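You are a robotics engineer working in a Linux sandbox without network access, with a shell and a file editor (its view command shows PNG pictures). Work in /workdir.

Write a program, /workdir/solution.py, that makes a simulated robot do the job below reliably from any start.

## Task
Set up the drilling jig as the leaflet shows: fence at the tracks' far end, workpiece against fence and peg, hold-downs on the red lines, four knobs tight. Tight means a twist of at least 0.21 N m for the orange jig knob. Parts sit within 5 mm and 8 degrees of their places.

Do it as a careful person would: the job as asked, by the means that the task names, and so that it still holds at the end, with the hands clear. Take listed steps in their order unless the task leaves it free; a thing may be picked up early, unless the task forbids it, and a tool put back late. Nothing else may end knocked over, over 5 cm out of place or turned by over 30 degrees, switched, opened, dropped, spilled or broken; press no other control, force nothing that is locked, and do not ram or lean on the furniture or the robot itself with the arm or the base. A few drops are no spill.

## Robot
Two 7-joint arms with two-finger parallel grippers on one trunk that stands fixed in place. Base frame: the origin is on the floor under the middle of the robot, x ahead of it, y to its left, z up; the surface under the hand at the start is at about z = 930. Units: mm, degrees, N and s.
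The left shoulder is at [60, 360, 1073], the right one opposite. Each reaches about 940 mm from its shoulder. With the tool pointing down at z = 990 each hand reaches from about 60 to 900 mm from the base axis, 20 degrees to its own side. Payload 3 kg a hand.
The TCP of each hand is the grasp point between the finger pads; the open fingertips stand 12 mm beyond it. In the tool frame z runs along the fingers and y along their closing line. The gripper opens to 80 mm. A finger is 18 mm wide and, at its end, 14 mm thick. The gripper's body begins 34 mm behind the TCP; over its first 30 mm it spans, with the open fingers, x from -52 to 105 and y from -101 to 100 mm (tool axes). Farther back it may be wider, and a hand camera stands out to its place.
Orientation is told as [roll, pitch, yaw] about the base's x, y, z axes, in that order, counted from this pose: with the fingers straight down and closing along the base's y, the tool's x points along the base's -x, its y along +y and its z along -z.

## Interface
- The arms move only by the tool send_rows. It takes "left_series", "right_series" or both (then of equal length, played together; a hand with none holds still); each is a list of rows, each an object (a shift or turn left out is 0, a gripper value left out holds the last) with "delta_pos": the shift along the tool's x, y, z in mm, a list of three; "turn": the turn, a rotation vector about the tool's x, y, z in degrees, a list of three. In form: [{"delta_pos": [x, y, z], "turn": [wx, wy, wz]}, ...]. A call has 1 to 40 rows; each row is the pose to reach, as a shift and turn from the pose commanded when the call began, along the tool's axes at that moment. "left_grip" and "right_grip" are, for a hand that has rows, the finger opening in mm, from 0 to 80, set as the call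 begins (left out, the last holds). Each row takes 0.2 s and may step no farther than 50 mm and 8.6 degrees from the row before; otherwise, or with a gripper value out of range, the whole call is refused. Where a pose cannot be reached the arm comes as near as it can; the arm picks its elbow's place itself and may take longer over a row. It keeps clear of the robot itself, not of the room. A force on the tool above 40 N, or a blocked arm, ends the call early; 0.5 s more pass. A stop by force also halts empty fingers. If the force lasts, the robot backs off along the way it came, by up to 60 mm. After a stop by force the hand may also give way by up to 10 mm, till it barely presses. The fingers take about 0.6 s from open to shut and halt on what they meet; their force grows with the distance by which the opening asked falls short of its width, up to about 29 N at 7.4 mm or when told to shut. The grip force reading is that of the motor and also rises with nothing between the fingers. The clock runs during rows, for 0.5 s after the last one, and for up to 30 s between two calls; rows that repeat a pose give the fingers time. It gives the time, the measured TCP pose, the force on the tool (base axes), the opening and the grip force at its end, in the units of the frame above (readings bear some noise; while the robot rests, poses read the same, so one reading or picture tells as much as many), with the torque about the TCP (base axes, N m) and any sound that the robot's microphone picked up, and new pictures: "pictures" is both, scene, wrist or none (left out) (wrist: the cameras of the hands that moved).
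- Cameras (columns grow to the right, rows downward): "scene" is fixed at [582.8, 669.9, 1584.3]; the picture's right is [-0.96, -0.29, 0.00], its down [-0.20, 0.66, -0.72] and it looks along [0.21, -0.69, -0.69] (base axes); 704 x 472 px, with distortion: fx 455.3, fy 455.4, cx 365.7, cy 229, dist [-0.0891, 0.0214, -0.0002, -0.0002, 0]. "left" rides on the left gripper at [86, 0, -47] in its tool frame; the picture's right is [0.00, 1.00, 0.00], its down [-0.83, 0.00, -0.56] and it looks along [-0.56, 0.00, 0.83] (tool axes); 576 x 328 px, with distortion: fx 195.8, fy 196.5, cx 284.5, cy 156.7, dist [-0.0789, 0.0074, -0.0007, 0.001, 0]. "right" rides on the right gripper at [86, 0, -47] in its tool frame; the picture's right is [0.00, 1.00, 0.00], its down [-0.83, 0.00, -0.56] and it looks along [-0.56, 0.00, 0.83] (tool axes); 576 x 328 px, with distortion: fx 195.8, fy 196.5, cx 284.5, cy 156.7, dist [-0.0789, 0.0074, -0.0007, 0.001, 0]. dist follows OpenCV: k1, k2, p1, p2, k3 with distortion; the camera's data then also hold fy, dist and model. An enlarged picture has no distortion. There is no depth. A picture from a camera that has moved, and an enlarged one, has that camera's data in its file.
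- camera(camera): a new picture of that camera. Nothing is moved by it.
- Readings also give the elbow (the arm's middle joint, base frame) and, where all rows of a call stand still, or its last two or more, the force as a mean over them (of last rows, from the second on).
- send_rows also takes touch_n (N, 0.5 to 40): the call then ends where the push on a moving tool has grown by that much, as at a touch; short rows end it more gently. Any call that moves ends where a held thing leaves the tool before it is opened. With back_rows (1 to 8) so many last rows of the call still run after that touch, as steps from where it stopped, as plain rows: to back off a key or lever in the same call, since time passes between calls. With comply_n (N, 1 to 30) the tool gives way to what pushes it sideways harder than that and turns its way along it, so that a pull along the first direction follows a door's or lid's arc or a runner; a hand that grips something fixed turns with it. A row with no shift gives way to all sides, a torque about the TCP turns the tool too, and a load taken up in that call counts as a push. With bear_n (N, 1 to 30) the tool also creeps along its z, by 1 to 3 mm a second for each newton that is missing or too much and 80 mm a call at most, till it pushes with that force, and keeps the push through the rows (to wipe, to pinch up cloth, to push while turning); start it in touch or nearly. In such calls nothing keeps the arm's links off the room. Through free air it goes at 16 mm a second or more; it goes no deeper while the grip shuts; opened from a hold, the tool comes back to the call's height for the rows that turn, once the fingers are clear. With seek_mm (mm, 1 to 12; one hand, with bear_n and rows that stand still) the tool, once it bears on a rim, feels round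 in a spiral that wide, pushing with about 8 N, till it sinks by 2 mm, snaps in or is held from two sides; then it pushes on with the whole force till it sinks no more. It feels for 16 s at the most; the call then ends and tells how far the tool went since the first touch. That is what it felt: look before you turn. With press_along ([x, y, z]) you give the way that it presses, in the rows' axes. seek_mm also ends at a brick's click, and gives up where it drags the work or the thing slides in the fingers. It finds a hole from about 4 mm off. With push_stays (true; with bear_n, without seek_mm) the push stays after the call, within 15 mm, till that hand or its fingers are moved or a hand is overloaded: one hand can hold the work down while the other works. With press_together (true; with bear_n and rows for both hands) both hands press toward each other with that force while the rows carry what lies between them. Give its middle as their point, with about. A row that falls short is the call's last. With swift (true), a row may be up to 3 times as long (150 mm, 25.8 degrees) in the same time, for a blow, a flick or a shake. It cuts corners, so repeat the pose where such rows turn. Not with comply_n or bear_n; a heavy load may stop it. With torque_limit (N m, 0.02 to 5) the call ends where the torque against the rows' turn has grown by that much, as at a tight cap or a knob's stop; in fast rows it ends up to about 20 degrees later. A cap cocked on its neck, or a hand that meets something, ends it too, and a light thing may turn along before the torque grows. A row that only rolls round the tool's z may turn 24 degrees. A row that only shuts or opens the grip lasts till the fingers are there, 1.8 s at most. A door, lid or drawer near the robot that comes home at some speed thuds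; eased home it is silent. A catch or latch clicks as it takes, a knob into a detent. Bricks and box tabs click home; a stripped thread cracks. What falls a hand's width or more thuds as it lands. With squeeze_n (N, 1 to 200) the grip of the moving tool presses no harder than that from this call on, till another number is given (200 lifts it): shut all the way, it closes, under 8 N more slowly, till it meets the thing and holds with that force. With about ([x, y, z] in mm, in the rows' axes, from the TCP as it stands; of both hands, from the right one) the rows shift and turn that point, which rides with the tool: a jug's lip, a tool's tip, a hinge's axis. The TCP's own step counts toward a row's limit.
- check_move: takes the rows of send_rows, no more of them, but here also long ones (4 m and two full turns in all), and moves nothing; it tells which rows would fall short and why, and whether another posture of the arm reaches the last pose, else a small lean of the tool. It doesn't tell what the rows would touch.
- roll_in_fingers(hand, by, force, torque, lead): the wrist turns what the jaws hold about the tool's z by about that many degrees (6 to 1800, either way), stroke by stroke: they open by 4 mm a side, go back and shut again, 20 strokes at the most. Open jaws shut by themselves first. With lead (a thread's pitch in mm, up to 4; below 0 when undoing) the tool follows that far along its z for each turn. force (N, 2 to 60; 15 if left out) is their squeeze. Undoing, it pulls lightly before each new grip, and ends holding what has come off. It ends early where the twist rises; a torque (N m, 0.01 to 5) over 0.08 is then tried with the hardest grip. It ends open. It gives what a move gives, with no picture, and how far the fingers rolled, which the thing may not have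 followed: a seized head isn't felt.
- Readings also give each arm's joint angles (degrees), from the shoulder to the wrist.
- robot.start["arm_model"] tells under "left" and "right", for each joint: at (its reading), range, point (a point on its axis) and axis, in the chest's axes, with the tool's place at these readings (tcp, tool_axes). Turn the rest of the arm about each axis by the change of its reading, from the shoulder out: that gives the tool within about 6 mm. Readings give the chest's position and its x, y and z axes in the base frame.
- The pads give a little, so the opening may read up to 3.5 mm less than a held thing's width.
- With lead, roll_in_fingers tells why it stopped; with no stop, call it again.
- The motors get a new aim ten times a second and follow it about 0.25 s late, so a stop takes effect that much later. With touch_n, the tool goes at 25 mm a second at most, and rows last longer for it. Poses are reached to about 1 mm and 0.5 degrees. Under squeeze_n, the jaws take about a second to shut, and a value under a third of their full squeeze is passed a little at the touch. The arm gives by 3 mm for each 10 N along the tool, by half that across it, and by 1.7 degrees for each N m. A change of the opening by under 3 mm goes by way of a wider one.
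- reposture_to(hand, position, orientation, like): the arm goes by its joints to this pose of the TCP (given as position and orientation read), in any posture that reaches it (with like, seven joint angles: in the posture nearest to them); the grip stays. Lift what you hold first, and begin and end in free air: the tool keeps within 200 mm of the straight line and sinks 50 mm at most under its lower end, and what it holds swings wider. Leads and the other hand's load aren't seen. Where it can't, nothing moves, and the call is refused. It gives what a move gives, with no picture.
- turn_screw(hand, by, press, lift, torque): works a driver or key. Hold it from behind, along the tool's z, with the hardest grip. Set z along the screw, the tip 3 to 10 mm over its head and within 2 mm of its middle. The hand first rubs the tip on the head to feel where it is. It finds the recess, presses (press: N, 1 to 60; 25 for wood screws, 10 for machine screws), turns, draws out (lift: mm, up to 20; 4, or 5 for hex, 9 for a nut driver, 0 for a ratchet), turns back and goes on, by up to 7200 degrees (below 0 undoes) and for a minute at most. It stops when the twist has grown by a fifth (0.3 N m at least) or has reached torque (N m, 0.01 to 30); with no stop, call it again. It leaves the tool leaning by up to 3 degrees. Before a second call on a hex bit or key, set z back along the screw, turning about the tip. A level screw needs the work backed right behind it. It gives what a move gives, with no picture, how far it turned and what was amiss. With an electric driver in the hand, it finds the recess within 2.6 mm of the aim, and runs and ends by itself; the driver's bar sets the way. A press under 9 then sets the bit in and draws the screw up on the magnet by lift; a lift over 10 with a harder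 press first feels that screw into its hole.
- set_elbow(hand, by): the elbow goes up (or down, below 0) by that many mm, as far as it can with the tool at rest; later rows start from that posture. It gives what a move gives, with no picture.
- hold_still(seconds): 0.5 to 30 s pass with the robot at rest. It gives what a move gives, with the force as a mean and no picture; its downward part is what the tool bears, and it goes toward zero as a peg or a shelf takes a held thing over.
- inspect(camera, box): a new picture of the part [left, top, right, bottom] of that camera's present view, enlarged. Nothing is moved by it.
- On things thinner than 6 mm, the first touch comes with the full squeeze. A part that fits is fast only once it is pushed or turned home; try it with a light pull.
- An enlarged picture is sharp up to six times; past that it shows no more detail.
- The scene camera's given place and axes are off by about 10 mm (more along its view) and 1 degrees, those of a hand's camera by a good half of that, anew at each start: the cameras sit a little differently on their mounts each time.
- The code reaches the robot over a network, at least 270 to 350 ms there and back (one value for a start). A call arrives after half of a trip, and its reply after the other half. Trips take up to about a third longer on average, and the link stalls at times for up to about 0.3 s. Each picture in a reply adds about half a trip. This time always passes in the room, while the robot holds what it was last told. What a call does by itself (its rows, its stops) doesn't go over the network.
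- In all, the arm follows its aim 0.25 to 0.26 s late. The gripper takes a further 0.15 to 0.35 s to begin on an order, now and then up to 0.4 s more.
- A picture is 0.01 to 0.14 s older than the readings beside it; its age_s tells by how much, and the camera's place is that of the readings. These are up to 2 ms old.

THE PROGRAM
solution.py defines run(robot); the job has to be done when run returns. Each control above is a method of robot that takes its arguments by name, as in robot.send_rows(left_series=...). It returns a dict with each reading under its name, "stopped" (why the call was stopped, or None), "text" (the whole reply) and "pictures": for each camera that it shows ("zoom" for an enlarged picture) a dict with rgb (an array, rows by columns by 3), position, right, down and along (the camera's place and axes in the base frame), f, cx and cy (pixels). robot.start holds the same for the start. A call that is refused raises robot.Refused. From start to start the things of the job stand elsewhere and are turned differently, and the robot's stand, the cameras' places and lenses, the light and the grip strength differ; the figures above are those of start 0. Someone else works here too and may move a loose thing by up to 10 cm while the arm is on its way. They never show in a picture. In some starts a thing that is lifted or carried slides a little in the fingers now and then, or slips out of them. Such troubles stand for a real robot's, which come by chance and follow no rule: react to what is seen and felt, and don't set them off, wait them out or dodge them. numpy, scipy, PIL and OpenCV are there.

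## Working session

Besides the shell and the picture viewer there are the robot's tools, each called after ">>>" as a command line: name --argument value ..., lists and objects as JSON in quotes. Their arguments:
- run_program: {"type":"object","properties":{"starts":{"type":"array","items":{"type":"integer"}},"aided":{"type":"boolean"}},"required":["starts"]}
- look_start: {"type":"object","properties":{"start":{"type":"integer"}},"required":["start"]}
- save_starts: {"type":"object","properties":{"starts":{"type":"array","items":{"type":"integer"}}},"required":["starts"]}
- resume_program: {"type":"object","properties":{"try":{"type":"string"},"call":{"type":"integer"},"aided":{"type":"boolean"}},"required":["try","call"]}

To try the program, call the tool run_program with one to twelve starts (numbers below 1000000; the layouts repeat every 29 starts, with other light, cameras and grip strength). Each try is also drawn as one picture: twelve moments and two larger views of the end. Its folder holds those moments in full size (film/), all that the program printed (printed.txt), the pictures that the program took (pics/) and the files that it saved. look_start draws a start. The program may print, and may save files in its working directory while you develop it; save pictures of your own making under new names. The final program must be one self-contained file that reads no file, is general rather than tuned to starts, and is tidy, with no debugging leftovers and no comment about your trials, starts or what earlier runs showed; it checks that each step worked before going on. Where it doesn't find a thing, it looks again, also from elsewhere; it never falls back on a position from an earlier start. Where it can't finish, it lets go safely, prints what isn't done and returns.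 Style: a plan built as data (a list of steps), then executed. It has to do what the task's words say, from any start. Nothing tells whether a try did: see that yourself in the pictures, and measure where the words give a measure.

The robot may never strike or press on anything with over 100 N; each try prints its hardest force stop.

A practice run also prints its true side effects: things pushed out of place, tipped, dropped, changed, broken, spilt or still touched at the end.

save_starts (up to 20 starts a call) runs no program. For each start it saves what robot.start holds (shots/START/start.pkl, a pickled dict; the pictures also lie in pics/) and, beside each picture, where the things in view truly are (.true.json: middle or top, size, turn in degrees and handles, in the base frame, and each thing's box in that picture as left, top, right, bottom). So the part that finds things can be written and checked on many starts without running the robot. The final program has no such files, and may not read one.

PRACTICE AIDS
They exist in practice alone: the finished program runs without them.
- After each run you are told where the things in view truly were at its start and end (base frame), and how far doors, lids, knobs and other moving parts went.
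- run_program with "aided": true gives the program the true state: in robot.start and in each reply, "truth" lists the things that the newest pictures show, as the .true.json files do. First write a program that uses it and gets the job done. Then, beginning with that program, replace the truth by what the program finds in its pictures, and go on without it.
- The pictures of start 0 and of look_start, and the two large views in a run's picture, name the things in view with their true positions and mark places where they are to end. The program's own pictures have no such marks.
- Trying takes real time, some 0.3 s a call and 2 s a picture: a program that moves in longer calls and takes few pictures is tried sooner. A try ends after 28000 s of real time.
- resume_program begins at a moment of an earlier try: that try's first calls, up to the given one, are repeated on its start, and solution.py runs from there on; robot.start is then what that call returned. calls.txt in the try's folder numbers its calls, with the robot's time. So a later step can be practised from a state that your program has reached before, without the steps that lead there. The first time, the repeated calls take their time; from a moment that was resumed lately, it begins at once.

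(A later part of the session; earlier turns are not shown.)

View /workdir/pics/a.png

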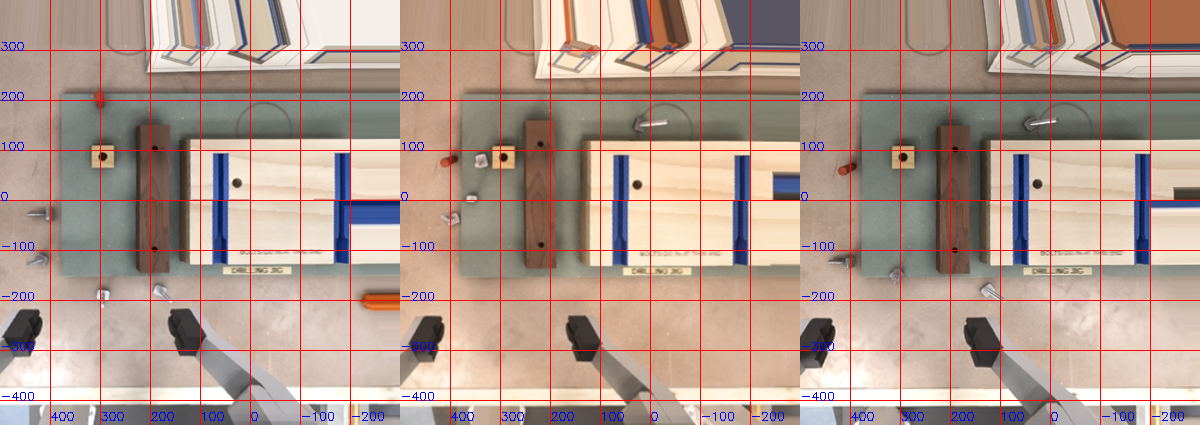

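```bash
cd /workdir; ls; ls src dev runs; wc -l src/*.py
```

```text
dev
pics
runs
shots
solution.py
src
start0
dev:
cal0.npy
cal0.py
cal1.py
cal2.py
cal3.py
fing.py
gather.py
lib0.py
mont.py
mounts.pkl
mounts_fix.pkl
off.py
res_bolt.pkl
res_fence.pkl
res_hold.pkl
res_knob.pkl
res_peg.pkl
res_work.pkl
t1.py
t2.py
t3.py
t4.py
t5.py
t6.py
t7.py
tri.py
truth.py

runs:
003_start0
004_start0
005_start0
006_start1
007_start0
008_start0
009_start0
010_start0
011_start0
012_start1
012_start10
012_start15
012_start19
012_start23
012_start25
012_start27
012_start8

src:
a_geometry.py
b_parts.py
c_vision.py
  185 src/a_geometry.py
   87 src/b_parts.py
  280 src/c_vision.py
  552 total
```

```bash
cd /workdir; cat src/a_geometry.py src/b_parts.py
```

```text
"""Set up the drilling jig with two arms: peg, bolts, fence, workpiece, hold-downs and knobs.

Parts are found by fitting their outlines to hand-camera pictures. A planner picks hand and
grip, and sets a part down on the table for a new grip where one grip can't do the whole move.
Units are mm, degrees and N; a pose is a 4 x 4 matrix.
"""
import itertools
from dataclasses import dataclass, field

import cv2
import numpy as np
from scipy.ndimage import gaussian_filter1d
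from scipy.spatial.transform import Rotation

X, Y, Z = np.eye(3)


class Trouble(Exception):
    """Something didn't work; the step may be tried again."""


# ---------------------------------------------------------------- poses

def shift(*offset):
    pose = np.eye(4)
    pose[:3, 3] = np.ravel(offset)
    return pose


def turn(vector, about=(0, 0, 0)):
    """Turn by a rotation vector round a point."""
    pose = np.eye(4)
    pose[:3, :3] = cv2.Rodrigues(np.radians(np.asarray(vector, float)))[0]
    pose[:3, 3] = about - pose[:3, :3] @ about
    return pose


def inverse(pose):
    return np.linalg.inv(pose)


def place_of(pose):
    return pose[..., :3, 3]


def apply(pose, points):
    return points @ np.swapaxes(pose[..., :3, :3], -1, -2) + pose[..., None, :3, 3]


def difference(a, b):
    """Shift and rotation vector from pose a to pose b, in a's axes."""
    step = inverse(a) @ b
    return np.r_[place_of(step), Rotation.from_matrix(step[:3, :3]).as_rotvec(degrees=True)]


def distance(a, b):
    """How far two poses lie apart, in mm and in degrees."""
    return np.linalg.norm(difference(a, b).reshape(2, 3), axis=1)


def unit(v):
    return v / np.maximum(np.linalg.norm(v, axis=-1, keepdims=True), 1e-9)


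def dot(a, b):
    return (a * b).sum(-1)


def wrap(angle):
    return (angle + 180) % 360 - 180


def heading(v):
    return np.degrees(np.arctan2(v[..., 1], v[..., 0]))


def lean_of(pose):
    """Angle between a pose's z and the vertical, up or down."""
    return np.degrees(np.arccos(np.clip(abs(pose[..., 2, 2]), 0, 1)))


def grid(*axes):
    return np.array(list(itertools.product(*axes)), float)


def span(half, step):
    count = int(half / step + 1e-6)
    return np.arange(-count, count + 1) * step


# ---------------------------------------------------------------- shapes

def rectangle(x0, x1, y0, y1):
    return np.array([(x0, y0), (x1, y0), (x1, y1), (x0, y1)], float)


def circle(radius, x=0, y=0, corners=24):
    """Polygon with that radius, which may be a function of the angle."""
    angle = np.arange(corners) * 2 * np.pi / corners
    radius = radius(angle) if callable(radius) else radius
    return np.c_[x + radius * np.cos(angle), y + radius * np.sin(angle)]


def sides(polygon):
    along = np.roll(polygon, -1, 0) - polygon
    return along, unit(np.c_[along[:, 1], -along[:, 0]])


class Shape:
    """A thing made of prisms along its z, as edge points and as convex blocks."""

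    def __init__(self, tone=None, pitch=3.0, bevel=0.0):
        self.tone, self.pitch, self.bevel = tone, pitch, bevel
        self.edges = np.zeros((0, 4, 3))      # point, direction and the two faces' normals
        self.smooth = np.zeros(0, bool)       # an edge only where it is the contour
        self.tones = np.zeros(0, int)
        self.blocks, self.planes = [], np.zeros((0, 14, 4))

    def line(self, a, b, first, second, smooth=False, tone=None):
        a, b = np.array(a, float), np.array(b, float)
        count = max(1, round(np.linalg.norm(b - a) / self.pitch))
        inset = self.bevel * np.add(first, second) * (1 - np.dot(first, second))
        rows = [(a - inset + (b - a) * (k + .5) / count, unit(b - a), first, second) for k in range(count)]
        self.edges = np.r_[self.edges, rows]
        self.smooth = np.r_[self.smooth, [smooth] * count]
        self.tones = np.r_[self.tones, [TONES.index(tone or self.tone)] * count]
        return self

    def ring(self, polygon, z, face, rim=1):
        """Edges round a face; with rim = 0 they lie flat in it, as round a hole."""
        for a, along, out in zip(polygon, *sides(polygon)):
            self.line((*a, z), (*(a + along), z), face, (*out, 0) if rim else face)
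        return self

    def block(self, polygon, z0, z1):
        """A convex piece that hides what lies behind it and is in the hand's way."""
        self.blocks.append(np.array([(*p, z) for z in (z0, z1) for p in polygon], float))
        polygon = polygon[::int(np.ceil(len(polygon) / 12))]
        out = sides(polygon)[1]
        planes = np.r_[np.c_[out, 0 * out[:, 0], dot(out, polygon)], [(0, 0, 1, z1), (0, 0, -1, -z0)]]
        self.planes = np.r_[self.planes, [np.resize(planes, (14, 4))]]
        return self

    def prism(self, polygon, z0, z1, cores=None, lid=True):
        self.ring(polygon, z0, -Z)
        if lid:
            self.ring(polygon, z1, Z)
        out = np.c_[sides(polygon)[1], 0 * polygon[:, 0]]
        for corner, first, second in zip(polygon, np.roll(out, 1, 0), out):
            if np.cross(first, second)[2] > 0:
                self.line((*corner, z0), (*corner, z1), first, second, first @ second > .8)
        for core in cores or [polygon]:
            self.block(core, z0, z1)
        return self

    def stripe(self, a, b, half, tone):
        """The two long edges of a coloured stripe in an upper face."""
        across = unit(np.cross(Z, np.subtract(b, a)))
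        for out in (across, -across):
            self.line(a + half * out, b + half * out, Z, out, tone=tone)
        return self

    @property
    def corners(self):
        return np.concatenate(self.blocks)

    @property
    def middle(self):
        return (self.corners.min(0) + self.corners.max(0)) / 2

    def crossed(self, origin, points, near, far):
        """Which rays from origin run through the shape between near and far mm past the points."""
        rays = unit(points - origin)
        normals, limits = self.planes[..., :3], self.planes[..., 3] - .35
        rate = np.einsum('nj,bkj->nbk', rays, normals)
        room = limits - np.einsum('nj,bkj->nbk', points, normals)
        depth = room / np.where(abs(rate) < 1e-9, 1e-9, rate)
        enter = np.where(rate < -1e-9, depth, near).max(2, initial=near)
        leave = np.where(rate < -1e-9, far, depth).min(2, initial=far)
        return (enter < leave).any(1)

    def depth(self, points):
        """How deep points lie inside; below 0 outside."""
        room = self.planes[..., 3] - np.einsum('...j,bkj->...bk', points, self.planes[..., :3])
        return room.min(-1).max(-1)


# ---------------------------------------------------------------- the jig's measures
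# The table's frame lies in the middle of its top, x along the tracks toward their far end.
# A part's frame lies in the middle of its foot, z up as it stands in the jig.

# A material's hues (red against green, green against blue) beside the table top's: from, to, width.
HUES = dict(blue=((-.22, -.38), (-.8, -1.1), .2), orange=((.47, .36), (.72, 1.1), .11), red=((.55, .08), (.8, .2), .14),
            cherry=((.28, .14), (.37, .22), .07), walnut=((.15, .03), (.22, .09), .05),
            steel=((-.075, -.125), (-.035, -.11), .035))
TONES = [None, *HUES]
BENCH, BOARD, TRACK_FLOOR = -48, -36, -10.5
TRACK_Y, TRACK_ENTRY, TRACK_END, RED_LINE = 100, -120, 97.5, 20
PEG_HOLE, PEG_DEPTH = (48, 73.3), 20
BOLT_LENGTH, BOLT_HEAD, CLAMP_HEIGHT = 49, 12, 32


def table_shape():
    shape = Shape(pitch=6).prism(rectangle(-120, 120, -150, 150), BOARD, 0)
    shape.ring(circle(8.4, *PEG_HOLE, 12), 0, Z, rim=0)
    for y in (TRACK_Y, -TRACK_Y):
        shape.stripe((TRACK_ENTRY + 2, y, 0), (TRACK_END - 2, y, 0), 13, 'blue')
        for side in (1, -1):
            shape.stripe((RED_LINE, y + side * 15, .2), (RED_LINE, y + side * 47, .2), 1.28, 'red')
            shape.line((TRACK_END, y + side * 7, 0), (TRACK_END, y + side * 13, 0), Z, X, tone='blue')
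    return shape


def knob_shape():
    star = circle(lambda a: 15.6 - 1.75 * np.cos(6 * a), corners=72)
    cores = [star[np.add.outer([k, k + 24, k + 48], [-3, -1, 1, 3]).ravel()] for k in (6, 18)]
    shape = Shape('orange', 3, .1).prism(star, 8.5, 21.9, cores).prism(circle(10), 0, 8.5)
    return shape.ring(circle(4.7, corners=12), 21.9, Z, rim=0).ring(circle(4.4, corners=12), 0, -Z, rim=0)


def bolt_shape():
    head = np.array([(12, -6.6), (12, 6.6), (9.1, 9.5), (-9.1, 9.5), (-12, 6.6), (-12, -6.6), (-9.1, -9.5), (9.1, -9.5)])
    shape = Shape(None, 2.5, .15).prism(head, 0, 5.9).prism(circle(3.88, corners=16), 5.9, BOLT_LENGTH - 1, lid=False)
    return shape.ring(circle(3.15, corners=16), BOLT_LENGTH + .1, Z)


def hold_down_shape():
    shape = Shape('blue', 3, .1).prism(rectangle(-32, 49.8, -12, 12), 19.8, 31.7)
    shape.prism(rectangle(-32, -20.3, -12, 12), .2, 19.8)
    return shape.ring(circle(5.05, corners=12), 31.7, Z, rim=0).ring(circle(5.05, corners=12), 19.8, -Z, rim=0)


def fence_shape():
    shape = Shape('walnut', 6, .3).prism(rectangle(-25, 25, -140, 140), 0, 32)
    for y, (z, face) in itertools.product((TRACK_Y, -TRACK_Y), ((32, Z), (0, -Z))):
        shape.ring(circle(5.2, 0, y, 12), z, face, rim=0)
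    return shape


TABLE = table_shape()


@dataclass
class Kind:
    shape: Shape
    tone: str
    count: int
    rests: list        # (how it can lie, the yaws worth trying)
    doubt: float = .12  # how much better a leaning pose must fit than a flat one


def lying(vector, period, step):
    return turn(np.array(vector, float)), np.arange(0, period, step)


KINDS = dict(
    fence=Kind(fence_shape(), 'walnut', 1, [lying(0 * Z, 180, 3)]),
    work=Kind(Shape('cherry', 5, .4).prism(rectangle(-28, 28, -65, 65), 0, 20), 'cherry', 1, [lying(0 * Z, 180, 5)]),
    hold=Kind(hold_down_shape(), 'blue', 2,
              [lying(pitch * Y, 360, 10) for pitch in (25, 12, 0, -16, -90)] +
              [lying(roll * X, 360, 10) for roll in (30, -30, 60, -60, 90, -90, 180)], .02),
    knob=Kind(knob_shape(), 'orange', 4, [lying(0 * Z, 60, 12), lying(180 * X, 60, 12), lying(90 * Y, 360, 12)]),
    peg=Kind(Shape('red', 2.5, .4).prism(circle(8), 0, 45), 'red', 1, [lying(0 * Z, 1, 1), lying(90 * Y, 180, 10)]),
    bolt=Kind(bolt_shape(), 'steel', 4, [lying(0 * Z, 180, 12), lying(98 * X, 360, 9), lying(101 * Y, 360, 9)]))


def gripper_shape(gap):
    shape = Shape().block(rectangle(-30, 30, -101, 101), -100, -34)
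    for side in (1, -1):
        for x, y0, y1, z0, z1 in ((10, 0, 15, -8, 12.5), (11, 3, 21, -21, -8), (12, 0, 28, -34, -21)):
            shape.block(rectangle(-x, x, *sorted(side * (gap / 2 + np.array([y0, y1])))), z0, z1)
    return shape
```

```bash
cd /workdir; cat src/c_vision.py
```

```text
# ---------------------------------------------------------------- seeing

# Nominal place of a hand camera in its tool's frame; columns: right, down, along, position.
MOUNT = np.array([[0, -.8267, -.5627, 86], [1, 0, 0, 0], [0, -.5627, .8267, -47], [0, 0, 0, 1]])
MOUNT[:3, :3] = Rotation.from_matrix(MOUNT[:3, :3]).as_matrix()
OPPONENTS = np.float32([[1 / 3, 1, 0], [1 / 3, -1, 1], [1 / 3, 0, -1]])     # rgb to brightness and two hues
RESTING = np.array([10, 10, .03, .03, .03, 15])                             # how far a pose may be off
LEANING = np.array([10, 10, 4, 7, 7, 15])
STRESS = np.float32([1, 2, 2])                                              # shadows change brightness, not hue


def sample(image, pixels):
    """Values at pixel places, between pixels too."""
    flat = pixels.reshape(len(pixels), -1, 2).astype(np.float32)
    values = cv2.remap(image, flat, None, cv2.INTER_LINEAR, borderMode=cv2.BORDER_REPLICATE)
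    return values.reshape(pixels.shape[:-1] + image.shape[2:])


class View:
    """An undistorted hand-camera picture and where it was taken from."""

    def __init__(self, picture, hand):
        self.hand, self.tool, self.gripper = hand, hand.at, gripper_shape(hand.gap)
        self.focal, self.centre = picture['f'], np.array([picture['cx'], picture['cy']]) - .5
        self.size = np.array(picture['rgb'].shape[1::-1])
        self.light = picture['rgb'].astype(np.float32) + 12
        self.colour = np.log(self.light) @ OPPONENTS
        self.maps = {}

    @property
    def camera(self):
        return self.tool @ self.hand.mount

    def project(self, points):
        """Pixels of points, and the mm that a pixel spans there."""
        seen = apply(inverse(self.camera), points)
        scale = np.maximum(seen[..., 2], 1) / self.focal
        return seen[..., :2] / scale[..., None] + self.centre, scale

    def rays(self, pixels):
        flat = (pixels - self.centre) / self.focal
        return np.c_[flat, np.ones(len(flat))] @ self.camera[:3, :3].T

    def on_level(self, pixels, z):
        rays, eye = self.rays(pixels), place_of(self.camera)
        return eye + rays * ((z - eye[2]) / np.minimum(rays[:, 2], -1e-3))[:, None]

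    def shows(self, pixels):
        return ((pixels > 2) & (pixels < self.size - 3)).all(-1)

    def tone(self, name):
        """How much each pixel looks like that material, from 0 to 1."""
        if name not in self.maps:
            start, end, width = HUES[name]
            hue = cv2.GaussianBlur(self.colour, None, .8)[..., 1:] - self.hand.cast - np.float32(start)
            run = np.float32(end) - np.float32(start)
            off = hue - np.clip(hue @ run / (run @ run), 0, 1)[..., None] * run
            self.maps[name] = 1 / (1 + (dot(off, off) / width ** 2) ** 2)
        return self.maps[name]

    def ridges(self, reduce):
        """Edge strength from 0 to 1 for eight directions, in the picture shrunk by reduce."""
        if reduce not in self.maps:
            small = cv2.resize(self.colour * STRESS, None, fx=1 / reduce, fy=1 / reduce, interpolation=cv2.INTER_AREA)
            small = cv2.GaussianBlur(small, None, .6)
            dx, dy = (cv2.Scharr(small, -1, *order) / 32 for order in ((1, 0), (0, 1)))
            xx, xy, yy = dot(dx, dx), dot(dx, dy), dot(dy, dy)
            strength = (xx + yy) / (xx + yy + .04 ** 2)
            layers = []
            for angle in np.arange(8) * np.pi / 8:
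                c, s = np.cos(angle), np.sin(angle)
                share = (c * c * xx + 2 * c * s * xy + s * s * yy) / (xx + yy + 1e-9)
                layers.append(cv2.dilate((share ** 3 * strength).astype(np.float32), np.ones((3, 3))))
            self.maps[reduce] = np.array(layers)
        return self.maps[reduce]

    def outline(self, shape, pose, others=()):
        """The shape's visible edges: points, pixels, outward normals, mm a pixel, tone on the contour."""
        eye = place_of(self.camera)
        local = place_of(inverse(pose) @ self.camera)
        point, along, first, second = np.moveaxis(shape.edges, 1, 0)
        faces = np.array([dot(first, local - point) > 0, dot(second, local - point) > 0])
        contour = faces[0] != faces[1]
        keep = np.flatnonzero(contour | (faces[0] & ~shape.smooth))
        keep = keep[~shape.crossed(local, point[keep], -999, -.3)]
        points = apply(pose, point[keep])
        pixels, scale = self.project(points)
        seen = self.shows(pixels)
        for other, where in [(self.gripper, self.tool), *others]:
            back = inverse(where)
            seen &= ~other.crossed(apply(back, eye[None])[0], apply(back, points), -999, -.8)
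        keep, points, pixels, scale = keep[seen], points[seen], pixels[seen], scale[seen]
        ahead, aside = (self.project(points + .05 * v[keep] @ pose[:3, :3].T)[0] - pixels
                        for v in (along, second if shape is TABLE else first + second))
        normals = unit(ahead)[:, ::-1] * (1, -1)
        normals *= np.where(dot(normals, aside) < 0, -1, 1)[:, None]
        free = shape is TABLE or contour[keep] & ~shape.crossed(local, point[keep], .3, 999)
        length = np.minimum(np.linalg.norm(ahead, axis=1) * scale / .05, 1)
        weight = length * np.where(free, 1, .5)
        return Outline(points, pixels, normals, scale, shape.tones[keep] * free, weight)

    def tone_step(self, tones, inner, outer):
        """How much more of their tone the inner pixels have than the outer; 1 where there is no tone."""
        step = np.ones(inner.shape[:-1], np.float32)
        for k in set(tones) - {0}:
            image, rows = self.tone(TONES[k]), tones == k
            step[rows] = np.clip(sample(image, inner[rows]) - sample(image, outer[rows]), 0, 1)
        return step

    def match(self, outline, reach):
        """For each edge point the picture's edge within reach mm: its plane, the miss in mm, its worth."""
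        half = np.maximum(reach / outline.scale, 2.5)
        steps = np.linspace(-1.3, 1.3, 53)
        across = outline.normals[:, None]
        line = outline.pixels[:, None] + across * (half[:, None] * steps)[..., None]
        stride = half * (steps[1] - steps[0])
        tangent = across[..., ::-1] * (1, -1) * np.maximum(.5 / outline.scale, 1)[:, None, None]
        profile = sum(sample(self.light, line + k * tangent) for k in (-1, -.5, 0, .5, 1))
        profile = (profile / profile.mean(1, keepdims=True)) @ OPPONENTS * STRESS
        blur = max(1.0, .8 / np.median(stride))
        slope = np.linalg.norm(gaussian_filter1d(profile, blur, axis=1, order=1), axis=2) * blur * 2.5
        apart = across * np.maximum(.7 / outline.scale, 1.5)[:, None, None]
        step = self.tone_step(outline.tones, line - apart, line + apart)
        merit = slope * (.15 + step) * np.exp(-.5 * (steps / .8) ** 2)
        peak = np.zeros(slope.shape, bool)
        peak[:, 1:-1] = (slope[:, 1:-1] >= slope[:, 2:]) & (slope[:, 1:-1] > slope[:, :-2])
        rows, best = np.arange(len(half)), np.clip((merit * peak).argmax(1), 1, len(steps) - 2)
        left, top, right = (slope[rows, best + k] for k in (-1, 0, 1))
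        fine = np.clip((left - right) / np.minimum(2 * (left - 2 * top + right), -1e-9), -1, 1)
        found = line[rows, best] + outline.normals * (fine * stride)[:, None]
        planes = unit(np.cross(self.rays(found), self.rays(found + tangent[:, 0])))
        worth = top ** 2 / (top ** 2 + .08 ** 2) * (.3 + .7 * step[rows, best]) * peak[rows, best]
        return planes, dot(planes, outline.points - place_of(self.camera)), worth


@dataclass
class Outline:
    points: np.ndarray
    pixels: np.ndarray
    normals: np.ndarray
    scale: np.ndarray
    tones: np.ndarray
    weight: np.ndarray


def pulls(view, shape, pose, reach, others):
    """One view's edges as linear equations on a shift and turn of the shape, and how well it fits."""
    outline = view.outline(shape, pose, others)
    if len(outline.points) < 8:
        return np.zeros((0, 3)), np.zeros((0, 3)), np.zeros(0), np.zeros(0), np.zeros(2)
    planes, miss, worth = view.match(outline, reach)
    blur = np.hypot(.12, .4 * outline.scale)
    weight = outline.weight * worth / (1 + (miss / np.maximum(reach / 2.5, blur)) ** 2) ** 2
    weight *= 25 / max(outline.weight.sum(), 25) / np.hypot(blur, reach / 6) ** 2
    agree = outline.weight * worth * np.exp(-.5 * (miss / (2.2 * blur)) ** 2)
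    return outline.points, planes, miss, weight, np.array([agree.sum(), outline.weight.sum()])


def slopes(points, planes, frame):
    """How the misses grow as the points shift and turn in a frame's axes."""
    turned = np.radians(np.cross(points - place_of(frame), planes))
    return np.c_[planes @ frame[:3, :3], turned @ frame[:3, :3]]


def moved(frame, step):
    return frame @ shift(step[:3]) @ turn(step[3:])


def fit(views, shape, pose, spread, reaches, others=(), frame=None):
    """Fit a shape's pose to the views; gives the pose and its score from 0 to 1.

    spread holds how far it is likely to be off, along and about the axes of frame.
    """
    frame = shift(apply(pose, shape.corners).mean(0)) if frame is None else frame
    held, total, stiffness = inverse(frame) @ pose, np.zeros(6), np.diag(1 / np.square(spread))
    for reach in reaches:
        normal, pull, score = stiffness.copy(), stiffness @ total, np.array([0, 1e-9])
        for view in views:
            points, planes, miss, weight, agree = pulls(view, shape, frame @ held, reach, others)
            rows = slopes(points, planes, frame)
            normal += rows.T @ (rows * weight[:, None])
            pull += rows.T @ (miss * weight)
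            score += agree
        step = -np.linalg.solve(normal, pull)
        frame, total = moved(frame, step), total + step
    return frame @ held, score[0] / score[1]


def search(view, shape, poses, offsets, step, others=()):
    """Try each pose at each offset; gives (score, pose) for each pose's best offset, best first."""
    scale = view.project(place_of(poses[0])[None])[1][0]
    reduce = max(1, round(step / scale * .8) / 2)
    ridges, results = view.ridges(reduce), []
    for pose in poses:
        outline = view.outline(shape, pose, others)
        if len(outline.points) < 12:
            continue
        some = slice(None, None, len(outline.points) // 70 + 1)
        pixels = view.project(outline.points[some, None] + offsets)[0]
        normals, weight = outline.normals[some, None], outline.weight[some]
        layer = np.round(heading(normals) / 22.5).astype(int) % 8
        u, v = np.moveaxis(np.clip((pixels + .5) / reduce, 0, np.array(ridges.shape[:0:-1]) - 1).astype(int), 2, 0)
        apart = normals * max(step, 2) / scale
        tone = view.tone_step(outline.tones[some], pixels - apart, pixels + apart)
        scores = weight @ (ridges[layer, v, u] * (.3 + .7 * tone) * view.shows(pixels)) / (weight.sum() + 3)
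        results.append((scores.max(), shift(offsets[scores.argmax()]) @ pose))
    return sorted(results, key=lambda result: -result[0])


def calibrate(views, table, reaches):
    """Fit the table's pose and the mounts of the cameras that saw it; gives the pose and a score."""
    hands = list(dict.fromkeys(view.hand for view in views))
    spread = np.r_[50, 50, 1.5, .02, .02, 5, np.tile([10, 10, 15, .7, .7, .7], len(hands))]
    stiffness, total = np.diag(1 / spread ** 2), np.zeros(len(spread))
    for reach in reaches:
        normal, pull, scores = stiffness.copy(), stiffness @ total, []
        for view in views:
            points, planes, miss, weight, agree = pulls(view, TABLE, table, reach, ())
            rows, k = np.zeros((len(miss), len(spread))), 6 + 6 * hands.index(view.hand)
            rows[:, :6], rows[:, k:k + 6] = slopes(points, planes, table), -slopes(points, planes, view.camera)
            normal += rows.T @ (rows * 4 * weight[:, None])
            pull += rows.T @ (miss * 4 * weight)
            scores.append(agree[0] / max(agree[1], 1))
        step = -np.linalg.solve(normal, pull)
        table, total = moved(table, step[:6]), total + step
        for k, hand in enumerate(hands, 1):
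            hand.mount = moved(hand.mount, step[6 * k:6 * k + 6])
    return table, scores


def locate(kind, view, centre, radius, ground, others):
    """The best-fitting pose of a part that lies within radius of centre, and its score."""
    shape, step = KINDS[kind].shape, max(2.0, radius / 7)
    levels = ground.levels(centre, radius + 15)
    sight = centre - place_of(view.camera)

    def rest_on(pose, level):
        """The pose moved along the line of sight till it rests on the level."""
        return shift(sight / sight[2] * (level - apply(pose, shape.corners)[:, 2].min())) @ pose

    poses = [shift(centre) @ turn(Z * yaw) @ rest @ shift(-shape.middle) for rest, yaws in KINDS[kind].rests for yaw in yaws]
    poses = [rest_on(pose, np.mean(levels)) for pose in poses]
    starts = []
    for _, pose in search(view, shape, poses, grid(span(radius, step), span(radius, step), [0]), step, others):
        if len(starts) < 5 and all(distance(pose, other)[1] > 22 for other in starts):
            starts.append(pose)
    fits = [lay(kind, [view], rest_on(pose, level), step, ground, others) for pose in starts for level in levels]
    return max(fits, key=lambda result: result[1], default=(None, 0))


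def lay(kind, views, pose, slack, ground, others):
    """Fit a lying part; it is let lean only if that fits clearly better, and it must rest on something."""
    shape, reaches = KINDS[kind].shape, np.geomspace(2 * slack, .7, 6)
    flat = fit(views, shape, pose, RESTING, reaches, others)
    free = fit(views, shape, flat[0], LEANING, np.r_[reaches, .7], others)
    rated = [(pose, score - doubt - .15 * (abs(ground.gap(shape, pose)) > 3.5))
             for (pose, score), doubt in ((flat, 0), (free, KINDS[kind].doubt))]
    return max(rated, key=lambda result: result[1])


def blobs(view, kind, hidden, level):
    """Middles of the patches of a kind's colour that the known shapes don't explain, largest first."""
    shape = KINDS[kind].shape
    mask = (view.tone(KINDS[kind].tone) > .5).astype(np.uint8)
    for other, pose in hidden:
        for block in other.blocks:
            pixels = np.clip(view.project(apply(pose, block))[0], -5000, 5000)
            hull = cv2.convexHull(pixels.round().astype(np.int32))
            cv2.fillConvexPoly(mask, hull, 0)
            cv2.polylines(mask, [hull], True, 0, 4)
    mask = cv2.morphologyEx(mask, cv2.MORPH_OPEN, np.ones((2, 2), np.uint8))
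    mask = cv2.morphologyEx(mask, cv2.MORPH_CLOSE, np.ones((5, 5), np.uint8))
    _, _, stats, _ = cv2.connectedComponentsWithStats(mask)
    if len(stats) < 2:
        return []
    places = view.on_level(stats[1:, :2] + stats[1:, 2:4] / 2 - .5, level + 10)
    areas = stats[1:, 4] * view.project(places)[1] ** 2 / np.prod(np.sort(np.ptp(shape.corners, axis=0))[:2])
    return [places[k] for k in np.argsort(-areas) if .15 < areas[k] < 25]
```

```bash
cd /workdir; cat dev/gather.py; cat dev/off.py; cat dev/truth.py; cat dev/t5.py
```

```text
import numpy as np, pickle, time
from scipy.spatial.transform import Rotation as Rot
R0=np.diag([-1.,1,-1])
def rv(v): return Rot.from_rotvec(v,degrees=True).as_matrix()
def tool(yaw,lx=0,ly=0): return rv([ly,-lx,0])@rv([0,0,yaw])@R0
M0=np.array([[0,1,0],[-.8267,0,-.5627],[-.5627,0,.8267]]).T
LOG=[]
class H:
    def __init__(s,robot,n):
        s.robot=robot; s.n=n; s.s=1 if n=='left' else -1; s.r=robot.start; s.p=np.array(s.r[n+'_position'],float); s.o=np.zeros(3); s.S=np.array([60,360*s.s,1073.])
    def pull(s,p,o):
        z=tool(*o)[:,2]; p=np.array(p,float)
        for k in range(60):
            a=p-207*z-s.S; h=a@z; r=np.linalg.norm(a-h*z)
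            if np.hypot(r-88,h)<708: break
            d=a*[1,1,0]; p-=3*d/np.linalg.norm(d)
        return p
    def go(s,*way):
        P=[]; p0,o0=s.p,s.o
        for p,o in way:
            o=np.array(o,float); p=s.pull(p,o); n=int(max(np.linalg.norm(p-p0)/42,np.linalg.norm(o-o0)/7.8))+1
            for t in np.arange(1,n+1)/n: oo=o0+(o-o0)*t; P.append((s.pull(p0+(p-p0)*t,oo),oo))
            p0,o0=p,o
        while P:
            R=tool(*s.o); Q,P=P[:40],P[40:]
            s.r=s.robot.send_rows(**{s.n+'_series':[dict(delta_pos=list(R.T@(p-s.p)),turn=list(Rot.from_matrix(R.T@tool(*o)).as_rotvec(degrees=True))) for p,o in Q]})
            s.p,s.o=Q[-1]
            if s.r['stopped']: print('STOP',s.r['text']); raise SystemExit
        print(s.n,s.r['clock'],s.p.round(),s.o,s.r[s.n+'_joint angles'],s.r[s.n+'_elbow'])
    def cam(s):
        R=Rot.from_euler('xyz',s.r[s.n+'_orientation'],degrees=True).as_matrix()@R0; p=np.array(s.r[s.n+'_position']); return p,R
    def snap(s,tag,P=None,size=0):
        p,R=s.cam(); box=[0,0,576,328]
        if P is not None:
            d=(np.array(P)-p-R@[86,0,-47])@R@M0
            if d[2]<20: return
            x=d[:2]/d[2]; q=x@x; u=195.8*x*(1-.0789*q+.0074*q*q)+[284.5,156.7]
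            if q>2.6 or not(10<u[0]<566 and 5<u[1]<323): return
            h=np.clip(size*196/d[2]*np.sqrt(1+x[1]**2),55,328); w=h*576/328; u=np.clip(u,[w/2,h/2],[576-w/2,328-h/2]); box=[int(v) for v in(*(u-[w/2,h/2]),*(u+[w/2,h/2]))]
        r=s.robot.inspect(camera=s.n,box=box); pic=r['pictures']['zoom']
        LOG.append(dict(tag=tag,hand=s.n,p=p,R=R,gap=s.r[s.n+'_finger_gap'],box=box,rgb=pic['rgb'],f=pic['f'],cx=pic['cx'],cy=pic['cy'],keys={k:v for k,v in pic.items() if k!='rgb'},q=s.r[s.n+'_joint angles'],elbow=s.r[s.n+'_elbow']))
def run(robot):
    t0=time.time(); th=robot.start['truth']; th=th['things'] if isinstance(th,dict) else th
    T=np.array([t for t in th if t['name']=='drill table'][0]['centre'])*[1,1,0]
    parts=[t for t in th if t['name'] in('stop peg','walnut jig fence','cherry workpiece','hold-down arm','track bolt','orange jig knob')]
    size={'stop peg':85,'walnut jig fence':330,'cherry workpiece':170,'hold-down arm':120,'track bolt':85,'orange jig knob':70}
    try:
      for n in('left','right'):
        A=H(robot,n); s=A.s
        for tag,p,o in(('C1',(-90,40,1090),(0,0,0)),('C2',(-20,50,1080),(-100,5,-20)),('C3',(20,40,1100),(-185,22,0)),('S2',(60,290,1130),(-180,25,0)),('S1',(-130,290,1130),(-180,25,0))):
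            A.go((T+np.array(p)*[1,s,1],np.array(o)*[s,1,s])); A.snap(tag)
            if tag[0]=='C':
                A.snap(tag+'z',T+[30,80*s,978],110); A.snap(tag+'z',T+[-70,100*s,978],110)
            if tag[0]=='S' or tag=='C3':
                for t in parts:
                    c=np.array(t['centre'])-T
                    if (tag[0]=='S' and c[1]*s>-30) or (tag=='C3' and c[0]>120 and abs(c[1])<150 and s>0): A.snap(tag+':'+t['name'],t['centre'],size[t['name']])
        mine=[t for t in parts if (t['centre'][1]-T[1])*s>0 and t['name']!='walnut jig fence']
        mine.sort(key=lambda t:-(t['tilt']>30)-(t['name']=='hold-down arm')*.5)
        for k,t in enumerate(mine[:3]):
            c=np.array(t['centre']); far=np.hypot(*(c-A.S)[:2])>740
            for yaw in ((-150,-50) if k%2==0 else (-20,-120)):
                o=np.array([yaw*s,20*far,0]); p=c+[0,0,10]-60*tool(*o)[:,2]; p[2]=max(p[2],1030)
                A.go((A.p*[1,1,0]+[0,0,1075],A.o),(p*[1,1,0]+[0,0,1075],o),(p,o)); A.snap('H:'+t['name'],c,size[t['name']]*.85)
        A.go((A.p*[1,1,0]+[0,0,1100],A.o),((400,420*s,1120),(0,0,0)))
    finally:
        pickle.dump(dict(log=LOG,truth=th),open('log.pkl','wb')); print('real',time.time()-t0,len(LOG))
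import pickle,sys,glob,time,numpy as np
from PIL import Image
src=''.join(open(f).read() for f in sorted(glob.glob('/workdir/src/[a-c]_*.py')))
exec(compile(src,'src','exec'))
np.set_printoptions(precision=2,suppress=True,linewidth=170)
class FH:
    def __init__(s,n): s.name=n; s.mount=MOUNT.copy(); s.cast=np.zeros(2,np.float32)
def load(s):
    D=pickle.load(open(f'/workdir/runs/012_start{s}/log.pkl','rb')); H={n:FH(n) for n in('left','right')}; V=[]
    for e in D['log']:
        h=H[e['hand']]; h.at=np.eye(4); h.at[:3,:3]=e['R']; h.at[:3,3]=e['p']; h.gap=e['gap']
        v=View(e,h); v.tag=e['tag']; v.rgb=e['rgb']; V.append(v)
    T=shift(np.array([t for t in D['truth'] if t['name']=='drill table'][0]['centre'])+[0,0,18])
    return H,V,T,D['truth']
def draw(v,items,k=1,others=()):
    im=cv2.resize(v.rgb,None,fx=k,fy=k,interpolation=cv2.INTER_CUBIC)
    for sh,p in items:
        o=v.outline(sh,p,others)
        for u,w,t in zip(o.pixels,o.weight,o.tones): cv2.circle(im,tuple((((u+.5)*k-.5)*16).round().astype(int).tolist()),14,(0,255,0) if t else (255,255,0),-1,cv2.LINE_AA,4)
    return im
def mont(ims,cols,out='/workdir/pics/a.png',k=1):
    ims=[cv2.resize(i,None,fx=k,fy=k,interpolation=cv2.INTER_AREA) if k!=1 else i for i in ims]
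    w=max(i.shape[1] for i in ims); h=max(i.shape[0] for i in ims); M=np.zeros((h*((len(ims)+cols-1)//cols),w*cols,3),np.uint8)
    for j,i in enumerate(ims): M[j//cols*h:j//cols*h+i.shape[0],j%cols*w:j%cols*w+i.shape[1]]=i if i.ndim==3 else i[...,None]
    Image.fromarray(M).save(out)
STARTS=(1,8,10,15,19,23,25,27)

NM={'stop peg':'peg','walnut jig fence':'fence','cherry workpiece':'work','hold-down arm':'hold','track bolt':'bolt','orange jig knob':'knob'}
def loadc(s):
    H,V,T,tr=load(s); M=pickle.load(open('/workdir/dev/mounts_fix.pkl','rb'))
    for n in H:
        H[n].mount=M[s][n]; c=[]
        for v in V:
            if v.hand.name==n and v.tag[0]=='C' and ':' not in v.tag:
                u,_=v.project(apply(T,grid(span(80,20),span(60,20),[0]))); u=u[v.shows(u)]
                if len(u): c.append(sample(v.colour,u))
        H[n].cast=np.median(np.concatenate(c),0)[1:]
    # which truth item each zoom was aimed at
    for v in V:
        v.t=None
        if ':' in v.tag:
            c=[t for t in tr if t['name']==v.tag.split(':')[1]]
            v.t=min(c,key=lambda t:np.linalg.norm(v.project(np.array([t['centre']]))[0][0]-v.size/2)); v.kind=NM[v.t['name']]
    return H,V,T,tr
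import json,glob,numpy as np
def truth(s):
    th={}
    for f in glob.glob(f'/workdir/shots/{s}/pics/*.true.json'):
        for t in json.load(open(f))['things']:
            th[(t['name'],tuple(t['centre']))]=t
    return list(th.values())
if __name__=='__main__':
    ab={'stop peg':'P','walnut jig fence':'F','cherry workpiece':'W','hold-down arm':'H','track bolt':'B','orange jig knob':'K'}
    for s in range(29):
        T=truth(s); tb=[t for t in T if t['name']=='drill table'][0]['centre']
        out=[]
        for k in ab:
            for t in T:
                if t['name']==k:
                    c=t['centre']; out.append(f"{ab[k]}({c[0]-tb[0]:.0f},{c[1]-tb[1]:.0f},{c[2]:.0f} y{t['yaw']:.0f}"+(f" T{t['tilt']}" if t['tilt'] else '')+')')
        print(s,tb[:2],' '.join(out))
from off import *
rng=np.random.default_rng(0); kinds=sys.argv[1].split(','); res=[]; ims=[]
for s in STARTS:
    H,V,T,tr=loadc(s)
    for v in V:
        if v.t and v.kind in kinds:
            c=np.array(v.t['centre']); t0=time.time(); sh=KINDS[v.kind].shape
            if v.gripper.crossed(place_of(v.hand.mount),apply(inverse(v.tool),c[None]),-999,0)[0]: continue
            p,sc=locate(v.kind,v,c+np.r_[rng.uniform(-7,7,2),0],{'fence':40,'work':20}.get(v.kind,14),[930,942],[(TABLE,T)])
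            if p is None: print(s,v.tag,'none'); continue
            e=apply(p,sh.middle[None])[0]-c; tl=np.degrees(np.arccos(np.clip(p[2,2],-1,1)))
            res.append((s,V.index(v),v.kind,p,sc,e))
            bad=np.linalg.norm(e)>2 or abs(tl-v.t['tilt'])>3
            if bad or len(sys.argv)>2: print(len(ims),s,v.tag[:10],e,round(tl),v.t['tilt'],round(sc,2),round(time.time()-t0,2)); ims.append(draw(v,[(sh,p)]))
for k in kinds:
    r=[x for x in res if x[2]==k]; print(k,len(r),'score',np.percentile([x[4] for x in r],[0,10,50,100]),'err',np.median([abs(x[5]) for x in r],0))
pickle.dump(res,open(f'res_{kinds[0]}.pkl','wb'))
if ims: mont(ims[:24],4,k=.75)
```

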